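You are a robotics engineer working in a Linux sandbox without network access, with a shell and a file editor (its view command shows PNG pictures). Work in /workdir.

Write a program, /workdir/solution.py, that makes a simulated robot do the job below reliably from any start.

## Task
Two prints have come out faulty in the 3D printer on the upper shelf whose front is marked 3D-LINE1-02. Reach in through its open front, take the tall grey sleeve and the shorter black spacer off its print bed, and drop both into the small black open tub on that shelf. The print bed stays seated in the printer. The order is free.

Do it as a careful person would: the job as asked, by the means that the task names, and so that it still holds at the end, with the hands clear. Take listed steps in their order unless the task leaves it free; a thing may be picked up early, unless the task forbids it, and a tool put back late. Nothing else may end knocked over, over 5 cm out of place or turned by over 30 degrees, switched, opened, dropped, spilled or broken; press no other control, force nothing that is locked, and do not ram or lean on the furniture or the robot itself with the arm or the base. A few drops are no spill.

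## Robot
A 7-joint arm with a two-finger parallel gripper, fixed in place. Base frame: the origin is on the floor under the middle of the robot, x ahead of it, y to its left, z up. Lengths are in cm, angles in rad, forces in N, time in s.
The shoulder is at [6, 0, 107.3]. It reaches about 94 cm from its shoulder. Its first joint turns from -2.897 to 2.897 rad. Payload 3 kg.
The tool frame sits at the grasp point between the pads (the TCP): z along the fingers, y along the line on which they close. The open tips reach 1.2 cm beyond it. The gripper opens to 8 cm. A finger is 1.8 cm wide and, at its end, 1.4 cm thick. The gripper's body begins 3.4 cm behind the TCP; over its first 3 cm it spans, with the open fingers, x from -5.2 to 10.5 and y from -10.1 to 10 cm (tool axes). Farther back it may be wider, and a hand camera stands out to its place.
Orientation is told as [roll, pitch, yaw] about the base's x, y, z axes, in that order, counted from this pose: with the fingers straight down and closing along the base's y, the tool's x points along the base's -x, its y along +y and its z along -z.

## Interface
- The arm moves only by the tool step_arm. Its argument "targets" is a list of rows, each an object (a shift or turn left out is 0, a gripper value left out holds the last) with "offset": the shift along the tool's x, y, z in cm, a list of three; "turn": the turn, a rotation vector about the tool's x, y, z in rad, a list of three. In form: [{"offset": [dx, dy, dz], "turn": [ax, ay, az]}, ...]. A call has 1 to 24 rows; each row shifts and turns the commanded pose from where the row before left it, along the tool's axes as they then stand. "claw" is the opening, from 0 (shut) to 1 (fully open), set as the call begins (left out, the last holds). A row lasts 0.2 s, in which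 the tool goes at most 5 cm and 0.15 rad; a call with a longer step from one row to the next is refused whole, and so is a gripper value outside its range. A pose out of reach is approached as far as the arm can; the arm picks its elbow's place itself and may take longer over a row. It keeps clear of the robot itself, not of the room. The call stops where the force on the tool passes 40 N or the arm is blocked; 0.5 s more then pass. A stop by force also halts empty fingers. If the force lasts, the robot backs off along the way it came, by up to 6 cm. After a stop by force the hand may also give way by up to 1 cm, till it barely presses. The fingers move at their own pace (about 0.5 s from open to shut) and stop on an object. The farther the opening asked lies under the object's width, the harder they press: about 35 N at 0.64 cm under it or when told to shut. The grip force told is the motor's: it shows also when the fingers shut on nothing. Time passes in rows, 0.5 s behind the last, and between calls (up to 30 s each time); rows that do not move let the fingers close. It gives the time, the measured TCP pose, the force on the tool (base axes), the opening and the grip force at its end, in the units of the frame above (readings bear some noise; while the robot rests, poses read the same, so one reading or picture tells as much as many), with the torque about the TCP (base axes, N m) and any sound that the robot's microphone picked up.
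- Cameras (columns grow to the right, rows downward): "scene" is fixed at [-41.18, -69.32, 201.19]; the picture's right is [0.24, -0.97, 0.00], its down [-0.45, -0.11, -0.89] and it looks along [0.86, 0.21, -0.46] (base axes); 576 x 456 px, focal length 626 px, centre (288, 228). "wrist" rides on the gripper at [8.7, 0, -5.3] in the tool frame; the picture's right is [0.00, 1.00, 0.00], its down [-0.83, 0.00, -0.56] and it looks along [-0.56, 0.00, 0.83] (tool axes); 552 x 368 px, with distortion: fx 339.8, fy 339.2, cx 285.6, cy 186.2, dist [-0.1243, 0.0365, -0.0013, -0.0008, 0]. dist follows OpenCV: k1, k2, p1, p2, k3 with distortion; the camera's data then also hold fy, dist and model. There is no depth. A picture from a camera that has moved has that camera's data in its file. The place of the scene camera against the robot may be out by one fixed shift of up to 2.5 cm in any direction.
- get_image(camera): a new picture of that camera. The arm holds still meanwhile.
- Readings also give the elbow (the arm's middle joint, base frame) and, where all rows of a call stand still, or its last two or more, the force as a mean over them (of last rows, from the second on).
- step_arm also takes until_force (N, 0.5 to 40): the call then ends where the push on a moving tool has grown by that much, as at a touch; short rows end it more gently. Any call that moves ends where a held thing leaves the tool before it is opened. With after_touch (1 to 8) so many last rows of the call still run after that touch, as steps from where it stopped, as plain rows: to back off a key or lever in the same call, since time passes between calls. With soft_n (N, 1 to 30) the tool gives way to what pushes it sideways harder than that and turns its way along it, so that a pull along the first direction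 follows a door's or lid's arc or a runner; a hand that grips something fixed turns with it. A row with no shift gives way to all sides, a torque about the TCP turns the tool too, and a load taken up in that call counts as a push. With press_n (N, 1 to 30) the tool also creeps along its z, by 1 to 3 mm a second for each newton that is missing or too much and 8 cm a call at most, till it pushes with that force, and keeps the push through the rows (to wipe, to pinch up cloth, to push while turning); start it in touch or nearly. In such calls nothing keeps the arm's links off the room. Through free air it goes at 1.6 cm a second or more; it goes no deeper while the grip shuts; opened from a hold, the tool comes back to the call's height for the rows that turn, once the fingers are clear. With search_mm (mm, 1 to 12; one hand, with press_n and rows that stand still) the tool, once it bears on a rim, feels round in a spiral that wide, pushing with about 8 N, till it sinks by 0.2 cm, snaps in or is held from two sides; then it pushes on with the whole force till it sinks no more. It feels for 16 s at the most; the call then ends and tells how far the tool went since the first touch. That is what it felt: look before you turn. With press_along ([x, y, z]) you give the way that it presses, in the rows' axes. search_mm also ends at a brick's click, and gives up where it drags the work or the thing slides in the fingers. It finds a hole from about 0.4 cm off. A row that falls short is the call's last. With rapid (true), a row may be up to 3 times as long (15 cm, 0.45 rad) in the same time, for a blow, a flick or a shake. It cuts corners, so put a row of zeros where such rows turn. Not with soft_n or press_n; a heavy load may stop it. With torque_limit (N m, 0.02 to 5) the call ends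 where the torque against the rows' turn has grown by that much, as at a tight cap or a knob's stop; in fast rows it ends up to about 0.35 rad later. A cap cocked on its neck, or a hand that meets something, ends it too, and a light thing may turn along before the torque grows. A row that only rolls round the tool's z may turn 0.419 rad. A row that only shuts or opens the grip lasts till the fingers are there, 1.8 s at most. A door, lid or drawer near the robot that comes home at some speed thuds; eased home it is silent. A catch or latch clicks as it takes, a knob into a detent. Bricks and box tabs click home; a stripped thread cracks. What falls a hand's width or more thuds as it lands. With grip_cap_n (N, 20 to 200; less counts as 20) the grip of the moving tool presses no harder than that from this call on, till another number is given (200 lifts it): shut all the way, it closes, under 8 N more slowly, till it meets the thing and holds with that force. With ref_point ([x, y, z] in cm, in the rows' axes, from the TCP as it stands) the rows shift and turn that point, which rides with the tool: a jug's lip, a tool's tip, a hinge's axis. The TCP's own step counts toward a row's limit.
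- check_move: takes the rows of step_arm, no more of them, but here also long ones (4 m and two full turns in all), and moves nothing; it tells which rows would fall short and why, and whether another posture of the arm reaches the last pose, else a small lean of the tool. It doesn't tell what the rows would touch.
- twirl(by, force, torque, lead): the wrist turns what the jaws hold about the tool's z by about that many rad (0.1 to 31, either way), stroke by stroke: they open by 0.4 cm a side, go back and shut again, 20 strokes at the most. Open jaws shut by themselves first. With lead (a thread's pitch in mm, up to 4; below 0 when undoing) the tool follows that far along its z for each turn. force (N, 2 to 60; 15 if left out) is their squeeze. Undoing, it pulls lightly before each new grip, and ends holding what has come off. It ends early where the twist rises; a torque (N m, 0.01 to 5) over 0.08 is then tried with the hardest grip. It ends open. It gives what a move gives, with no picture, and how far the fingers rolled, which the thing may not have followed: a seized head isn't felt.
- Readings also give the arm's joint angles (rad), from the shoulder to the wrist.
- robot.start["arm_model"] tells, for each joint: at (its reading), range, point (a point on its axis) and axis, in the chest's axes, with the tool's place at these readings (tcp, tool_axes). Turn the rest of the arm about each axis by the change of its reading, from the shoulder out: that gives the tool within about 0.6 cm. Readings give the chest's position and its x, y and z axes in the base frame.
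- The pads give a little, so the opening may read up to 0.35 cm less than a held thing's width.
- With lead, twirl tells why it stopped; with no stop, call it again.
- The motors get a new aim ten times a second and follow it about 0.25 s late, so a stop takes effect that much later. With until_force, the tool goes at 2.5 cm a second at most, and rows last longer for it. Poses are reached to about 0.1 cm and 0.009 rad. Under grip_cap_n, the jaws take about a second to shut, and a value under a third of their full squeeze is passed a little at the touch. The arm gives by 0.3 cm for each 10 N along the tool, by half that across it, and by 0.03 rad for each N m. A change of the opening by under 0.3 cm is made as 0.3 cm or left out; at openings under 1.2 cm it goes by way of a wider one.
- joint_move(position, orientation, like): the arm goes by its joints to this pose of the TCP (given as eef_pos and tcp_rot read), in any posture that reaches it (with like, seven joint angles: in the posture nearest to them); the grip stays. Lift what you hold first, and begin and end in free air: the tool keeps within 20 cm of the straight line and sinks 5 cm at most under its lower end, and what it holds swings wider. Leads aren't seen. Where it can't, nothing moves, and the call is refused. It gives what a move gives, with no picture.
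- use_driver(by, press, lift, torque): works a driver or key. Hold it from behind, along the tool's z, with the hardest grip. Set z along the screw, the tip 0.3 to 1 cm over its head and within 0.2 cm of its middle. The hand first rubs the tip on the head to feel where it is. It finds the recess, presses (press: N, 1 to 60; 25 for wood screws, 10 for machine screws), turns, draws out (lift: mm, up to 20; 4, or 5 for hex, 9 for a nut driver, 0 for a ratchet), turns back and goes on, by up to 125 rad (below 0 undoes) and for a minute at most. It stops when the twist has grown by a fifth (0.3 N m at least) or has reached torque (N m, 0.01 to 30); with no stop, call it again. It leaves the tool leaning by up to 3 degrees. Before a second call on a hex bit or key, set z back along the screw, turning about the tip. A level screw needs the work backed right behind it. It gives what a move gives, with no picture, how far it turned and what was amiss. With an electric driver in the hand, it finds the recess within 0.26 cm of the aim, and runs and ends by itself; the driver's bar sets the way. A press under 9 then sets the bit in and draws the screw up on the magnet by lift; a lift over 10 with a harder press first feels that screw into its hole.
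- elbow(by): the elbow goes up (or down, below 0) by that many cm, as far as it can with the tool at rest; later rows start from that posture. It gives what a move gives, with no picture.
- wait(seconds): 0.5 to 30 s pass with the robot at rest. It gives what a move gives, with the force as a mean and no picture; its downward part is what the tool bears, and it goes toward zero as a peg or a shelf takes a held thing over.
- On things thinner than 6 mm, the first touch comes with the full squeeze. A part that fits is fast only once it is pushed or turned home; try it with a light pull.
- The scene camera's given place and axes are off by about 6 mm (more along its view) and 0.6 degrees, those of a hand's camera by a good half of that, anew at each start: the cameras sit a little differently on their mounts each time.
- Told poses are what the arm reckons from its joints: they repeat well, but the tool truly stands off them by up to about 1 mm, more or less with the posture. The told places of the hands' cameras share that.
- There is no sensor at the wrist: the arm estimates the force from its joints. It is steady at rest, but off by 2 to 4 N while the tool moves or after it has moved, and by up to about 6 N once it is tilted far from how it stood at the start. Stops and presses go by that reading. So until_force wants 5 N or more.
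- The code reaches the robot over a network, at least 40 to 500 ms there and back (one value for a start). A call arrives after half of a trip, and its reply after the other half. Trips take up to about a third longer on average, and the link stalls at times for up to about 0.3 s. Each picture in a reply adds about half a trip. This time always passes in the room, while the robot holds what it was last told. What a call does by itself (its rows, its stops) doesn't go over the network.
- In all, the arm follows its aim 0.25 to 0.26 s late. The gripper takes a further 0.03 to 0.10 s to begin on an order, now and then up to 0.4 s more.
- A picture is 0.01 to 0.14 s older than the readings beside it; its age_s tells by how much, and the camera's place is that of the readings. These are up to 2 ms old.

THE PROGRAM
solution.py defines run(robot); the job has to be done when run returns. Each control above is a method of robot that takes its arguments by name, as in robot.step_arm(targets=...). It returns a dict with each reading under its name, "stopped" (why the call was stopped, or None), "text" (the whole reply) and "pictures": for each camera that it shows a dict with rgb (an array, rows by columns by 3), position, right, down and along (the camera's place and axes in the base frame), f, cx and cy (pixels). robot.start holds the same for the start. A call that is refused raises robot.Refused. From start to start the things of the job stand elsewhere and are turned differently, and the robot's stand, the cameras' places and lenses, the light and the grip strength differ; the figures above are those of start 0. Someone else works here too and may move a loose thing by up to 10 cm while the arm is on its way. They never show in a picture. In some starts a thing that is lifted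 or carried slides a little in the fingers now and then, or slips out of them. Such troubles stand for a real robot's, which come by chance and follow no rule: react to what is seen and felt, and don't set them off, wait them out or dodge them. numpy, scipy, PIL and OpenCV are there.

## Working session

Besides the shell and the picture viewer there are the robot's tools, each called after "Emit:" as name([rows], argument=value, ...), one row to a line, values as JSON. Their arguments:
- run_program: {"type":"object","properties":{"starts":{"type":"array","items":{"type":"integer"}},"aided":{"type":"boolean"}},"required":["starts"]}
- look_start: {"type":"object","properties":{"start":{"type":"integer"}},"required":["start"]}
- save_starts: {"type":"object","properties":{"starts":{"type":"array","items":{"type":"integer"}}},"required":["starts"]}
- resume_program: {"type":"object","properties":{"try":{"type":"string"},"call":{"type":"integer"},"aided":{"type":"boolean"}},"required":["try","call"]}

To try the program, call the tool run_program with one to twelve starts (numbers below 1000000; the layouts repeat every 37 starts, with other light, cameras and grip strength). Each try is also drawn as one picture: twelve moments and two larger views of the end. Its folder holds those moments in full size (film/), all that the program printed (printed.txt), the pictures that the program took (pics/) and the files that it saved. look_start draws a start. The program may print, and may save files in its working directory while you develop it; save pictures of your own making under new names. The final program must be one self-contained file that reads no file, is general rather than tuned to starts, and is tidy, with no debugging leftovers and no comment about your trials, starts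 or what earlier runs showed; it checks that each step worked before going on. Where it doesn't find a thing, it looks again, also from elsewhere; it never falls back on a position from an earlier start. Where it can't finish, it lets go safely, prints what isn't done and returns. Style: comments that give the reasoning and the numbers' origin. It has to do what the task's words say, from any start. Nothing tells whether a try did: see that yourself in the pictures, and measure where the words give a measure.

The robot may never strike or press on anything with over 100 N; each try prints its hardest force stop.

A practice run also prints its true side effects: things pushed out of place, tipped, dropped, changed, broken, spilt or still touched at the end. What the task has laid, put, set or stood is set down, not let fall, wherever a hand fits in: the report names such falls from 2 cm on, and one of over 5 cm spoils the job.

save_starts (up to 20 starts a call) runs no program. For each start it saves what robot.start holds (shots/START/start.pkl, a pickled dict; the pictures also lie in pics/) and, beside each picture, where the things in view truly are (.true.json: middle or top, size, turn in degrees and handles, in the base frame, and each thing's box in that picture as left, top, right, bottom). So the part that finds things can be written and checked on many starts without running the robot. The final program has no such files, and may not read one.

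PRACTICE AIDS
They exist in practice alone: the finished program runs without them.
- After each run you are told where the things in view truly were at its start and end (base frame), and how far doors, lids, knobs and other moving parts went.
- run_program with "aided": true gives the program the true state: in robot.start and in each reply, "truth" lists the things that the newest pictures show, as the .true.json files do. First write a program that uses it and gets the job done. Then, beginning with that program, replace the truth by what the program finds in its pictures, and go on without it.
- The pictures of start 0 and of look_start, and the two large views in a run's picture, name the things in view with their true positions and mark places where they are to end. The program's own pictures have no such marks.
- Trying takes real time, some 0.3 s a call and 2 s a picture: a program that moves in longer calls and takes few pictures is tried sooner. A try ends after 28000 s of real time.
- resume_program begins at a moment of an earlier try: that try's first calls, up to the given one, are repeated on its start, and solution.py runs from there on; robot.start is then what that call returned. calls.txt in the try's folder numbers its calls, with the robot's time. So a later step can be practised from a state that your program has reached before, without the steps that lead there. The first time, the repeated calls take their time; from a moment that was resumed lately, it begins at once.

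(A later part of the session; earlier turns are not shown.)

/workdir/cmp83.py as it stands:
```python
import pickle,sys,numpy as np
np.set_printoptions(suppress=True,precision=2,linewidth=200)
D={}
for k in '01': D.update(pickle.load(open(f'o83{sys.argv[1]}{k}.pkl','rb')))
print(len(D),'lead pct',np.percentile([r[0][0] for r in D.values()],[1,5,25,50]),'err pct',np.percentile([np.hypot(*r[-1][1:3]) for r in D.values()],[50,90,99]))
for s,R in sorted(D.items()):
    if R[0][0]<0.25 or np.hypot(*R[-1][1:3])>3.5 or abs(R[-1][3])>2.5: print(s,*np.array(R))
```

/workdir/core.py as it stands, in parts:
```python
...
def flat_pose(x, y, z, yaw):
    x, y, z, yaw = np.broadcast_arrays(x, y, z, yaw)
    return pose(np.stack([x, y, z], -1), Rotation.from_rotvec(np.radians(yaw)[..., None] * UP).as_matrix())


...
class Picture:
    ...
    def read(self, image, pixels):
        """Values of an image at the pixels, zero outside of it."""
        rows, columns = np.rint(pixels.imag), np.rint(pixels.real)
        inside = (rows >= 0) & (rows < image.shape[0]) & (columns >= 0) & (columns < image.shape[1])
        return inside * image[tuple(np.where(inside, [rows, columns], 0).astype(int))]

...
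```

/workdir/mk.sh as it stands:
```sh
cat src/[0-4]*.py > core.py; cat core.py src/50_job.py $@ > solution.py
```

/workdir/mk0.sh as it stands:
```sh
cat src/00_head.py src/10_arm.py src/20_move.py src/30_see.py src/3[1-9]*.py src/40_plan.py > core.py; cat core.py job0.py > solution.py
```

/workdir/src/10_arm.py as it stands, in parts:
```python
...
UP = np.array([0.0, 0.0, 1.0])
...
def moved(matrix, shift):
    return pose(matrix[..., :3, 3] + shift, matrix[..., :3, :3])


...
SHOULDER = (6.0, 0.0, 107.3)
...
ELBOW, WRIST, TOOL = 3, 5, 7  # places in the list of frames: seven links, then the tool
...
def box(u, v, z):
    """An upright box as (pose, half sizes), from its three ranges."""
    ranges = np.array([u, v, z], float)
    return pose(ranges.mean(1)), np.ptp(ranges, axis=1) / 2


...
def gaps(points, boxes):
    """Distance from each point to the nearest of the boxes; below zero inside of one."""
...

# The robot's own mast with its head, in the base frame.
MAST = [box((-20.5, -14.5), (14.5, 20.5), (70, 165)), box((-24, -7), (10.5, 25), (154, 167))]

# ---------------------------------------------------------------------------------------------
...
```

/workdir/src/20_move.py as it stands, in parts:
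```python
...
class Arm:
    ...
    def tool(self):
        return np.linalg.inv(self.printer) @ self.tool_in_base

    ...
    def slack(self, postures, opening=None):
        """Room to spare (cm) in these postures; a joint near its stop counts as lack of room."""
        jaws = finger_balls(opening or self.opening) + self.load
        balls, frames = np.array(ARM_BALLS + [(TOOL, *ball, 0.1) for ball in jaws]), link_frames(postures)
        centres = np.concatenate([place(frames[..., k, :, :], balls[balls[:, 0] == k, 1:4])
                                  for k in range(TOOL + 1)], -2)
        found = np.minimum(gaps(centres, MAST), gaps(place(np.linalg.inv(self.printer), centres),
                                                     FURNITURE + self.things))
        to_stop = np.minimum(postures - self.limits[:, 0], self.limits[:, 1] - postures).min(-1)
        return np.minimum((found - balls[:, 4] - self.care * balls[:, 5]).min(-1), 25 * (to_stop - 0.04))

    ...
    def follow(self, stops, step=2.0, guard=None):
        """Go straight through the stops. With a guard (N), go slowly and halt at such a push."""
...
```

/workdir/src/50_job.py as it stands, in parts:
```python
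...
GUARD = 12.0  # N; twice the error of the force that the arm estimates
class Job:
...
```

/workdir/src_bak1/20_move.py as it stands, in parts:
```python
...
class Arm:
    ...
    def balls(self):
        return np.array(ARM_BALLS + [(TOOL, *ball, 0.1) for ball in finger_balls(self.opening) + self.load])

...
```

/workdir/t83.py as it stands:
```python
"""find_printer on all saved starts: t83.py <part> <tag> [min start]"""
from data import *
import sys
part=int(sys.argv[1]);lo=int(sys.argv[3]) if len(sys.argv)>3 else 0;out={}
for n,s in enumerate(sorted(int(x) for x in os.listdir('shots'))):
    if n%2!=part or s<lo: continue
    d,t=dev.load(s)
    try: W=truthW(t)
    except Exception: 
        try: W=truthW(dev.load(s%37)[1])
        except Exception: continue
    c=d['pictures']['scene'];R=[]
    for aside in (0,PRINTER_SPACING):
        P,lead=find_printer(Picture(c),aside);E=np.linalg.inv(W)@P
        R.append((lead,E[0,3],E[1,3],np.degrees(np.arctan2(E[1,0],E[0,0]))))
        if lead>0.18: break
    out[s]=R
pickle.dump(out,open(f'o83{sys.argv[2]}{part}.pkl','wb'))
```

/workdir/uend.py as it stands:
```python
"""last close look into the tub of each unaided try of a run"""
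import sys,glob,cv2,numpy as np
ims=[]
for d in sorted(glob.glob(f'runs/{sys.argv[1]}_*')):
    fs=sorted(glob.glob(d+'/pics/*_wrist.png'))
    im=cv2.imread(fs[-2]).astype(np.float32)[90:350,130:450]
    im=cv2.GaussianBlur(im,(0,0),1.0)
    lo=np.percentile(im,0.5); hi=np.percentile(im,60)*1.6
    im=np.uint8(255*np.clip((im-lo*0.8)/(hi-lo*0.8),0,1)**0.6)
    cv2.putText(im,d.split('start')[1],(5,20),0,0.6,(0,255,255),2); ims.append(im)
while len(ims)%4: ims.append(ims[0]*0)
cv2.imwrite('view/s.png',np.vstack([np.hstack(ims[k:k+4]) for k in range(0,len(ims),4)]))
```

```bash
cd /workdir && python - <<'E'
p='src/10_arm.py'; s=open(p).read()
old='''# The robot's own mast with its head, in the base frame.
MAST = [box((-20.5, -14.5), (14.5, 20.5), (70, 165)), box((-24, -7), (10.5, 25), (154, 167))]
'''
new='''# The robot's own mast with its head, and its trunk up to the shoulder, in the base frame.
MAST = [box((-20.5, -14.5), (14.5, 20.5), (70, 165)), box((-24, -7), (10.5, 25), (154, 167))]
TRUNK = [box((-2, 14), (-8, 8), (0, 115))]
'''
assert old in s; open(p,'w').write(s.replace(old,new))
p='src/20_move.py'; s=open(p).read()
old='''        to_stop = np.minimum(postures'''
new='''        in_hand = balls[:, 0] >= WRIST
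        found[..., in_hand] = np.minimum(found[..., in_hand], gaps(centres[..., in_hand, :], TRUNK))
        to_stop = np.minimum(postures'''
assert old in s; open(p,'w').write(s.replace(old,new))
E
sh mk.sh; export OMP_NUM_THREADS=1; (python t89.py 0 > o89_0.txt & python t89.py 1 > o89_1.txt; wait); head -4 o89_0.txt; tail -n +12 o89_0.txt | cat - o89_1.txt | grep -E "^(6|8|15|30|36) |no "
cat > dev_duck.py <<'E'


# ---- sabotage: duck twice and misplace the printer (development only)
_pp = Job.place_printer
def place_printer(self):
    _pp(self)
    for _ in range(2):
        if self.arm.tool[2, 3] > SHOULDER[2] + 10: self.arm.follow([moved(self.arm.tool, -8 * UP)], guard=GUARD)
    self.arm.printer = self.arm.printer @ flat_pose(-0.4, -5.9, 0, -5.5)
Job.place_printer = place_printer
_sv = Job.survey
def survey(self):
    _sv(self)
    print('printer', self.arm.printer[:2, 3], np.degrees(np.arctan2(self.arm.printer[1, 0], self.arm.printer[0, 0])), self.sighted.values())
    self.left = []
Job.survey = survey
E
sh mk.sh devlog.py dev_duck.py
```

```text
258 73
[[20. 22. 24. 26. 27. 28. 28. 28. 27. 26. 26. 25. 24. 24. 23. 23. 22. 21. 21. 20. 20. 20. 20. 20. 20. 20.]
 [17. 18. 20. 22. 24. 25. 27. 29. 30. 32. 33. 34. 35. 37. 38. 39. 40. 42. 42. 42. 43. 43. 43. 43. 44. 44.]
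 [16. 16. 16. 15. 15. 14. 14. 13. 12. 12. 11. 11. 10.  9.  9.  8.  7.  6.  6.  6.  6.  6.  6.  6.  6.  7.]]
6 [24. 25.  8.] [10.  8. 12.]
8 [11.  8. 13.] [11.  8. 13.]
30 [17. 13. 11.] [12. 11. 14.]
36 [22. 26.  7.] [19. 11. 16.]
15 [28. 27. 12.] [21. 17. 17.]
```

Emit:
run_program(starts=[258,8,15,6], aided=true)

```text
start 258: the program ran to its end; ended at 61 s after 18 calls; force stops 0; side effects: none; picture: runs/062_start258/film.png
truly, at the start (base frame, cm): printed sleeve middle [57.0, 0.0, 151.7], turned -90.0 degrees; purge tub middle [52.6, -36.7, 142.8], turned -72.0 degrees; printed spacer middle [56.5, 9.0, 150.5], turned -90.0 degrees; upper right printer start key middle [45.0, -18.4, 141.7], slid to -0.0 (shut 0.0, open 0.2); upper right printer bed-down key middle [45.0, -23.2, 141.7], slid to -0.0 (shut 0.0, open 0.2); print bed middle [61.5, 1.4, 148.1], turned -90.0 degrees; upper right printer bed lift middle [65.1, 1.4, 146.6], slid to -0.0 (shut -0.2, open 16.9)
truly, at the end (base frame, cm): printed sleeve middle [57.0, 0.0, 151.7], turned -90.0 degrees; purge tub middle [52.6, -36.7, 142.8], turned -72.0 degrees; printed spacer middle [56.5, 9.0, 150.5], turned -90.0 degrees; upper right printer start key middle [45.0, -18.4, 141.7], slid to -0.0 (shut 0.0, open 0.2); upper right printer bed-down key middle [45.0, -23.2, 141.7], slid to -0.0 (shut 0.0, open 0.2); print bed middle [61.5, 1.4, 148.1], turned -90.0 degrees; upper right printer middle [61.5, 1.4, 157.2], turned -90.0 degrees; upper right printer bed lift middle [65.1, 1.4, 146.6], slid to -0.0 (shut -0.2, open 16.9)
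truly, parts that move: upper right printer start key slides from 0 (shut) to 2 (open) mm: -0 at the start, -0 to -0 on the way, -0 at the end; upper right printer bed-down key slides from 0 (shut) to 2 (open) mm: -0 at the start, -0 to -0 on the way, -0 at the end; upper right printer bed lift slides from -2 (shut) to 169 (open) mm: -0 at the start, -0 to -0 on the way, -0 at the end; upper right printer power switch turns from -11 (shut) to 11 (open) degrees: 11 at the start, 11 to 11 on the way, 11 at the end
printer [61.56  1.53] 0.019032846498229488 dict_values([np.float64(0.7829573800552289), np.float64(0.8545454545454545)])

start 8: the program ran to its end; ended at 60 s after 16 calls; force stops 0; side effects: none; picture: runs/062_start8/film.png
truly, at the start (base frame, cm): printed sleeve middle [47.0, -10.0, 151.7], turned -90.0 degrees; purge tub middle [38.8, -47.1, 142.8], turned -46.0 degrees; printed spacer middle [46.5, -1.0, 150.5], turned -90.0 degrees; lower right printer top lid middle [53.0, 2.1, 91.0], turned to -0.0 degrees (shut 0.0, open 100.0); lower right printer bed lift middle [57.8, 2.1, 72.5], slid to 10.1 (shut -0.2, open 16.9); lower right printer middle [54.2, 2.1, 73.0], turned -90.0 degrees; upper right printer power switch middle [34.7, 15.2, 142.0], turned to 11.0 degrees (shut -11.0, open 11.0)
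truly, at the end (base frame, cm): printed sleeve middle [47.0, -10.0, 151.7], turned -90.0 degrees; purge tub middle [38.8, -47.1, 142.8], turned -46.0 degrees; printed spacer middle [46.5, -1.0, 150.5], turned -90.0 degrees; upper right printer start key middle [35.0, -28.4, 141.7], slid to -0.0 (shut 0.0, open 0.2); upper right printer bed-down key middle [35.0, -33.2, 141.7], slid to -0.0 (shut 0.0, open 0.2); upper right printer top lid middle [50.3, -8.6, 175.2], turned to -0.0 degrees (shut 0.0, open 100.0); print bed middle [51.5, -8.6, 148.1], turned -90.0 degrees; upper right printer middle [51.5, -8.6, 157.2], turned -90.0 degrees; upper right printer bed lift middle [55.1, -8.6, 146.6], slid to -0.0 (shut -0.2, open 16.9)
truly, parts that move: lower right printer top lid turns from 0 (shut) to 100 (open) degrees: -0 at the start, -0 to -0 on the way, -0 at the end; lower right printer bed lift slides from -2 (shut) to 169 (open) mm: 101 at the start, 101 to 101 on the way, 101 at the end; upper right printer power switch turns from -11 (shut) to 11 (open) degrees: 11 at the start, 11 to 11 on the way, 11 at the end; upper right dry box latch turns from 0 (shut) to 80 (open) degrees: 0 at the start, 0 to 0 on the way, 0 at the end; upper right printer start key slides from 0 (shut) to 2 (open) mm: -0 at the start, -0 to -0 on the way, -0 at the end; upper right printer bed-down key slides from 0 (shut) to 2 (open) mm: -0 at the start, -0 to -0 on the way, -0 at the end; upper right printer top lid turns from 0 (shut) to 100 (open) degrees: -0 at the start, -0 to -0 on the way, -0 at the end; upper right printer bed lift slides from -2 (shut) to 169 (open) mm: -0 at the start, -0 to -0 on the way, -0 at the end
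printer [51.58 -8.86] -0.16599006409086897 dict_values([np.float64(0.7472136330470827), np.float64(0.8545454545454545)])

start 15: the program ran to its end; ended at 64 s after 17 calls; force stops 0; side effects: none; picture: runs/062_start15/film.png
truly, at the start (base frame, cm): printed sleeve middle [57.0, 0.0, 151.7], turned -90.0 degrees; purge tub middle [52.7, -36.2, 142.8], turned -133.0 degrees; printed spacer middle [56.5, 9.0, 150.5], turned -90.0 degrees; upper right printer start key middle [45.0, -18.4, 141.7], slid to -0.0 (shut 0.0, open 0.2); upper right printer bed-down key middle [45.0, -23.2, 141.7], slid to -0.0 (shut 0.0, open 0.2); print bed middle [61.5, 1.4, 148.1], turned -90.0 degrees; upper right printer bed lift middle [65.1, 1.4, 146.6], slid to -0.0 (shut -0.2, open 16.9)
truly, at the end (base frame, cm): printed sleeve middle [57.0, 0.0, 151.7], turned -90.0 degrees; purge tub middle [52.7, -36.2, 142.8], turned -133.0 degrees; printed spacer middle [56.5, 9.0, 150.5], turned -90.0 degrees; upper right printer start key middle [45.0, -18.4, 141.7], slid to -0.0 (shut 0.0, open 0.2); upper right printer bed-down key middle [45.0, -23.2, 141.7], slid to -0.0 (shut 0.0, open 0.2); upper right printer top lid middle [60.3, 1.4, 175.2], turned to -0.0 degrees (shut 0.0, open 100.0); print bed middle [61.5, 1.4, 148.1], turned -90.0 degrees; upper right printer middle [61.5, 1.4, 157.2], turned -90.0 degrees; upper right printer bed lift middle [65.1, 1.4, 146.6], slid to -0.0 (shut -0.2, open 16.9)
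truly, parts that move: upper right printer start key slides from 0 (shut) to 2 (open) mm: -0 at the start, -0 to -0 on the way, -0 at the end; upper right printer bed-down key slides from 0 (shut) to 2 (open) mm: -0 at the start, -0 to -0 on the way, -0 at the end; upper right printer bed lift slides from -2 (shut) to 169 (open) mm: -0 at the start, -0 to -0 on the way, -0 at the end; upper right printer top lid turns from 0 (shut) to 100 (open) degrees: -0 at the start, -0 to -0 on the way, -0 at the end; upper right printer power switch turns from -11 (shut) to 11 (open) degrees: 11 at the start, 11 to 11 on the way, 11 at the end; upper right printer print head slides from -211 (shut) to 211 (open) mm: -205 at the start, -205 to -205 on the way, -205 at the end
printer [61.6  1.5] 0.08953907008832634 dict_values([np.float64(0.7523471720844241), np.float64(0.8363636363636363)])

start 6: the program ran to its end; ended at 60 s after 17 calls; force stops 0; side effects: none; picture: runs/062_start6/film.png
truly, at the start (base frame, cm): printed sleeve middle [62.0, -5.0, 151.7], turned -90.0 degrees; purge tub middle [57.0, -40.1, 142.8], turned 72.0 degrees; printed spacer middle [61.5, 4.0, 150.5], turned -90.0 degrees; upper right printer start key middle [50.0, -23.4, 141.7], slid to -0.0 (shut 0.0, open 0.2); upper right printer bed-down key middle [50.0, -28.2, 141.7], slid to -0.0 (shut 0.0, open 0.2); print bed middle [66.5, -3.6, 148.1], turned -90.0 degrees; upper right printer bed lift middle [70.1, -3.6, 146.6], slid to -0.0 (shut -0.2, open 16.9); upper right printer middle [66.5, -3.6, 157.2], turned -90.0 degrees
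truly, at the end (base frame, cm): printed sleeve middle [62.0, -5.0, 151.7], turned -90.0 degrees; purge tub middle [57.0, -40.1, 142.8], turned 72.0 degrees; printed spacer middle [61.5, 4.0, 150.5], turned -90.0 degrees; upper right printer start key middle [50.0, -23.4, 141.7], slid to -0.0 (shut 0.0, open 0.2); upper right printer bed-down key middle [50.0, -28.2, 141.7], slid to -0.0 (shut 0.0, open 0.2); upper right printer top lid middle [65.3, -3.6, 175.2], turned to -0.0 degrees (shut 0.0, open 100.0); print bed middle [66.5, -3.6, 148.1], turned -90.0 degrees; upper right printer middle [66.5, -3.6, 157.2], turned -90.0 degrees; upper right printer bed lift middle [70.1, -3.6, 146.6], slid to -0.0 (shut -0.2, open 16.9)
truly, parts that move: upper right printer start key slides from 0 (shut) to 2 (open) mm: -0 at the start, -0 to -0 on the way, -0 at the end; upper right printer bed-down key slides from 0 (shut) to 2 (open) mm: -0 at the start, -0 to -0 on the way, -0 at the end; upper right printer bed lift slides from -2 (shut) to 169 (open) mm: -0 at the start, -0 to -0 on the way, -0 at the end; lower right printer top lid turns from 0 (shut) to 100 (open) degrees: -0 at the start, -0 to -0 on the way, -0 at the end; upper right printer top lid turns from 0 (shut) to 100 (open) degrees: -0 at the start, -0 to -0 on the way, -0 at the end
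printer [66.54 -3.54] 0.0027404947066653486 dict_values([np.float64(0.7431360558548717), np.float64(0.8363636363636363)])
```

```bash
cd /workdir && sh mk.sh && python names.py solution.py | grep -v "unused local"; awk 'length>108' solution.py | wc -l; sed -i 's/    im=cv2.imread(fs\[-2\])/    if len(fs)<2: continue\n    im=cv2.imread(fs[-2])/' uend.py; python uend.py 050; sed -i 's/lead>0.18/lead>0.2/' t83.py; sed -i 's/R\[0\]\[0\]<0.25/R[0][0]<0.36/; s/>3.5 or/>4.2 or/' cmp83.py; export OMP_NUM_THREADS=1; (python t83.py 0 b & python t83.py 1 b; wait); python cmp83.py b
```

```text
unused globals ['run']
0
Still running in the background as job /tmp/bash_jobs.1000/e4d68c90e802 (pid 17460).
```

View /workdir/view/s.png

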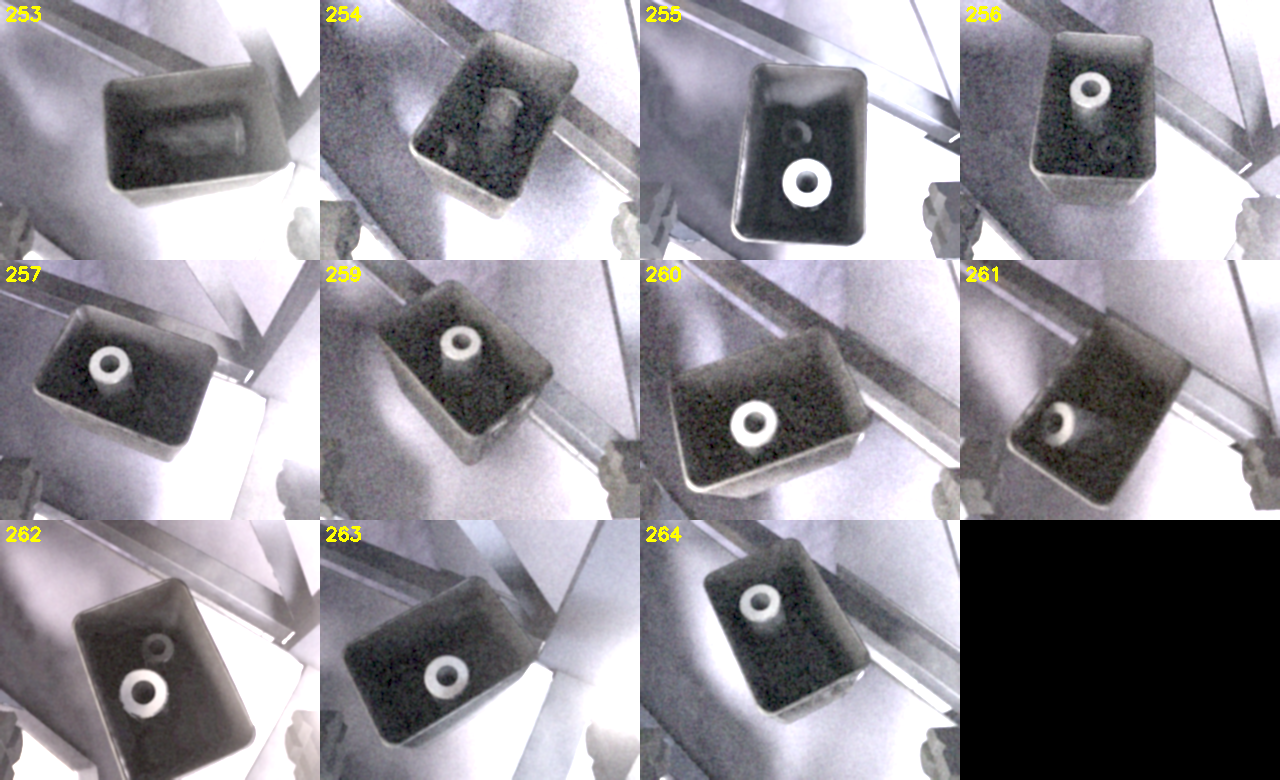

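```bash
cd /workdir && cat /tmp/bash_jobs.1000/e4d68c90e802/stdout; cp solution.py solution_v4.py; rm -rf src_bak6; cp -r src src_bak6; for s in 257 259 260 263 264; do echo $s $(grep get_image runs/050_start$s/calls.txt | tail -2 | head -1); done; printf 'def run(robot):\n    robot.wait(seconds=0.5)\n' > solution.py
```

```text
unused globals ['run']
0
438 lead pct [0.43 0.69 0.99 1.34] err pct [1.72 2.67 3.48]
120 [  0.04 -37.7   -8.33 -35.72] [ 0.85 -0.15 -1.37  0.12]
1030 [ 0.32 -0.99  0.98  1.21]
257 75 171.4 s get_image
259 49 139.8 s get_image
260 59 155.4 s get_image
263 50 130.5 s get_image
264 58 138.0 s get_image
```

Emit:
resume_program(try="runs/050_start257", call=75)

```text
start 257: the program ran to its end; ended at 173 s after 1 calls; force stops 0; side effects: none; picture: runs/063_start257/film.png
truly, at the start (base frame, cm): printed sleeve middle [33.2, -54.4, 151.7], turned -135.0 degrees; purge tub middle [-0.2, -74.0, 142.8], turned -137.0 degrees; printed spacer middle [39.2, -47.7, 150.5], turned -135.0 degrees; printed spacer middle [49.5, -17.0, 140.9], turned -135.0 degrees; upper right printer power switch middle [42.3, -27.9, 142.0], turned to 11.0 degrees (shut -11.0, open 11.0)
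truly, at the end (base frame, cm): printed sleeve middle [1.5, -74.5, 142.5], turned 162.0 degrees; purge tub middle [0.8, -73.4, 142.8], turned -133.0 degrees; printed spacer middle [-0.4, -71.7, 141.3], turned 133.0 degrees; upper right printer bed-down key middle [8.3, -62.4, 141.7], slid to -0.0 (shut 0.0, open 0.2); upper right printer start key middle [11.7, -59.0, 141.7], slid to -0.0 (shut 0.0, open 0.2); print bed middle [37.4, -56.6, 148.1], turned -135.0 degrees; upper right printer middle [37.4, -56.6, 157.2], turned -135.0 degrees; upper right printer bed lift middle [40.0, -59.2, 146.6], slid to -0.0 (shut -0.2, open 16.9); upper right printer top lid middle [36.6, -55.8, 175.2], turned to -0.0 degrees (shut 0.0, open 100.0)
truly, parts that move: upper right printer power switch turns from -11 (shut) to 11 (open) degrees: 11 at the start, 11 to 11 on the way, 11 at the end; upper right printer start key slides from 0 (shut) to 2 (open) mm: -0 at the start, -0 to -0 on the way, -0 at the end; upper right printer bed-down key slides from 0 (shut) to 2 (open) mm: -0 at the start, -0 to -0 on the way, -0 at the end; upper right printer bed lift slides from -2 (shut) to 169 (open) mm: -0 at the start, -0 to -0 on the way, -0 at the end; upper right printer top lid turns from 0 (shut) to 100 (open) degrees: -0 at the start, -0 to -0 on the way, -0 at the end
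```

Emit:
resume_program(try="runs/050_start259", call=49)

```text
start 259: the program ran to its end; ended at 141 s after 1 calls; force stops 0; side effects: none; picture: runs/064_start259/film.png
truly, at the start (base frame, cm): printed sleeve middle [47.4, -54.4, 151.7], turned -135.0 degrees; purge tub middle [18.2, -79.1, 142.8], turned 44.0 degrees; printed spacer middle [53.4, -47.7, 150.5], turned -135.0 degrees
truly, at the end (base frame, cm): printed sleeve middle [18.0, -80.4, 142.5], turned 179.0 degrees; purge tub middle [18.0, -79.3, 142.8], turned 41.0 degrees; printed spacer middle [16.1, -78.4, 141.3], turned -178.0 degrees; print bed middle [51.5, -56.6, 148.1], turned -135.0 degrees; upper right printer middle [51.5, -56.6, 157.2], turned -135.0 degrees; upper right printer bed lift middle [54.1, -59.2, 146.6], slid to -0.0 (shut -0.2, open 16.9); upper right printer top lid middle [50.7, -55.8, 175.2], turned to -0.0 degrees (shut 0.0, open 100.0)
truly, parts that move: upper right printer top lid turns from 0 (shut) to 100 (open) degrees: -0 at the start, -0 to -0 on the way, -0 at the end; upper right printer bed lift slides from -2 (shut) to 169 (open) mm: -0 at the start, -0 to -0 on the way, -0 at the end
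```

Emit:
resume_program(try="runs/050_start260", call=59)

```text
start 260: the program ran to its end; ended at 157 s after 1 calls; force stops 0; side effects: none; picture: runs/065_start260/film.png
truly, at the start (base frame, cm): printed sleeve middle [47.4, -40.3, 151.7], turned -135.0 degrees; purge tub middle [19.7, -63.3, 142.8], turned -72.0 degrees; printed spacer middle [53.4, -33.6, 150.5], turned -135.0 degrees
truly, at the end (base frame, cm): printed sleeve middle [20.4, -62.3, 142.5], turned -167.0 degrees; purge tub middle [19.8, -63.0, 142.8], turned -73.0 degrees; printed spacer middle [19.0, -63.9, 141.5], turned -158.0 degrees; upper right printer bed-down key middle [22.5, -48.2, 141.7], slid to -0.0 (shut 0.0, open 0.2); upper right printer start key middle [25.9, -44.8, 141.7], slid to -0.0 (shut 0.0, open 0.2); print bed middle [51.5, -42.5, 148.1], turned -135.0 degrees; upper right printer middle [51.5, -42.5, 157.2], turned -135.0 degrees; upper right printer bed lift middle [54.1, -45.1, 146.6], slid to -0.0 (shut -0.2, open 16.9); upper right printer top lid middle [50.7, -41.6, 175.2], turned to -0.0 degrees (shut 0.0, open 100.0)
truly, parts that move: upper right printer top lid turns from 0 (shut) to 100 (open) degrees: -0 at the start, -0 to -0 on the way, -0 at the end; upper right printer bed lift slides from -2 (shut) to 169 (open) mm: -0 at the start, -0 to -0 on the way, -0 at the end; upper right printer start key slides from 0 (shut) to 2 (open) mm: -0 at the start, -0 to -0 on the way, -0 at the end; upper right printer bed-down key slides from 0 (shut) to 2 (open) mm: -0 at the start, -0 to -0 on the way, -0 at the end
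```

Emit:
resume_program(try="runs/050_start263", call=50)

```text
start 263: the program ran to its end; ended at 132 s after 1 calls; force stops 0; side effects: none; picture: runs/066_start263/film.png
truly, at the start (base frame, cm): printed sleeve middle [47.0, -20.0, 151.7], turned -90.0 degrees; purge tub middle [35.5, -57.5, 142.8], turned -30.0 degrees; printed spacer middle [46.5, -11.0, 150.5], turned -90.0 degrees; upper right printer start key middle [35.0, -38.4, 141.7], slid to -0.0 (shut 0.0, open 0.2); upper right printer bed-down key middle [35.0, -43.2, 141.7], slid to -0.0 (shut 0.0, open 0.2); upper right printer power switch middle [34.7, 5.2, 142.0], turned to 11.0 degrees (shut -11.0, open 11.0); print bed middle [51.5, -18.6, 148.1], turned -90.0 degrees; upper right printer bed lift middle [55.1, -18.6, 146.6], slid to -0.0 (shut -0.2, open 16.9); upper right printer middle [51.5, -18.6, 157.2], turned -90.0 degrees
truly, at the end (base frame, cm): printed sleeve middle [34.1, -56.0, 142.5], turned -139.0 degrees; purge tub middle [34.9, -56.7, 142.8], turned -32.0 degrees; printed spacer middle [32.6, -58.6, 141.5], turned -139.0 degrees; print bed middle [51.5, -18.6, 148.1], turned -90.0 degrees; upper right printer middle [51.5, -18.6, 157.2], turned -90.0 degrees; upper right printer bed lift middle [55.1, -18.6, 146.6], slid to -0.0 (shut -0.2, open 16.9)
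truly, parts that move: upper right printer start key slides from 0 (shut) to 2 (open) mm: -0 at the start, -0 to -0 on the way, -0 at the end; upper right printer bed-down key slides from 0 (shut) to 2 (open) mm: -0 at the start, -0 to -0 on the way, -0 at the end; upper right printer power switch turns from -11 (shut) to 11 (open) degrees: 11 at the start, 11 to 11 on the way, 11 at the end; upper right printer bed lift slides from -2 (shut) to 169 (open) mm: -0 at the start, -0 to -0 on the way, -0 at the end; upper right printer top lid turns from 0 (shut) to 100 (open) degrees: -0 at the start, -0 to -0 on the way, -0 at the end
```

Emit:
resume_program(try="runs/050_start264", call=58)

```text
start 264: the program ran to its end; ended at 139 s after 1 calls; force stops 0; side effects: none; picture: runs/067_start264/film.png
truly, at the start (base frame, cm): printed sleeve middle [57.0, 10.0, 151.7], turned -90.0 degrees; purge tub middle [54.0, -27.5, 142.8], turned -112.0 degrees; printed spacer middle [56.5, 19.0, 150.5], turned -90.0 degrees; print bed middle [61.5, 11.4, 148.1], turned -90.0 degrees
truly, at the end (base frame, cm): printed sleeve middle [56.2, -27.8, 142.5], turned -120.0 degrees; purge tub middle [54.3, -27.6, 142.8], turned -112.0 degrees; printed spacer middle [52.2, -25.6, 141.3], turned -145.0 degrees; upper right printer bed-down key middle [45.0, -13.2, 141.7], slid to -0.0 (shut 0.0, open 0.2); upper right printer start key middle [45.0, -8.4, 141.7], slid to -0.0 (shut 0.0, open 0.2); print bed middle [61.5, 11.4, 148.1], turned -90.0 degrees; upper right printer middle [61.5, 11.4, 157.2], turned -90.0 degrees; upper right printer bed lift middle [65.1, 11.4, 146.6], slid to -0.0 (shut -0.2, open 16.9); upper right printer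 top lid middle [60.3, 11.4, 175.2], turned to -0.0 degrees (shut 0.0, open 100.0)
truly, parts that move: upper right printer start key slides from 0 (shut) to 2 (open) mm: -0 at the start, -0 to -0 on the way, -0 at the end; upper right printer bed lift slides from -2 (shut) to 169 (open) mm: -0 at the start, -0 to -0 on the way, -0 at the end; upper right printer top lid turns from 0 (shut) to 100 (open) degrees: -0 at the start, -0 to -0 on the way, -0 at the end; upper right printer bed-down key slides from 0 (shut) to 2 (open) mm: -0 at the start, -0 to -0 on the way, -0 at the end
```

```bash
cd /workdir && sh mk.sh && cmp solution.py solution_v4.py && echo restored
```

```text
restored
```

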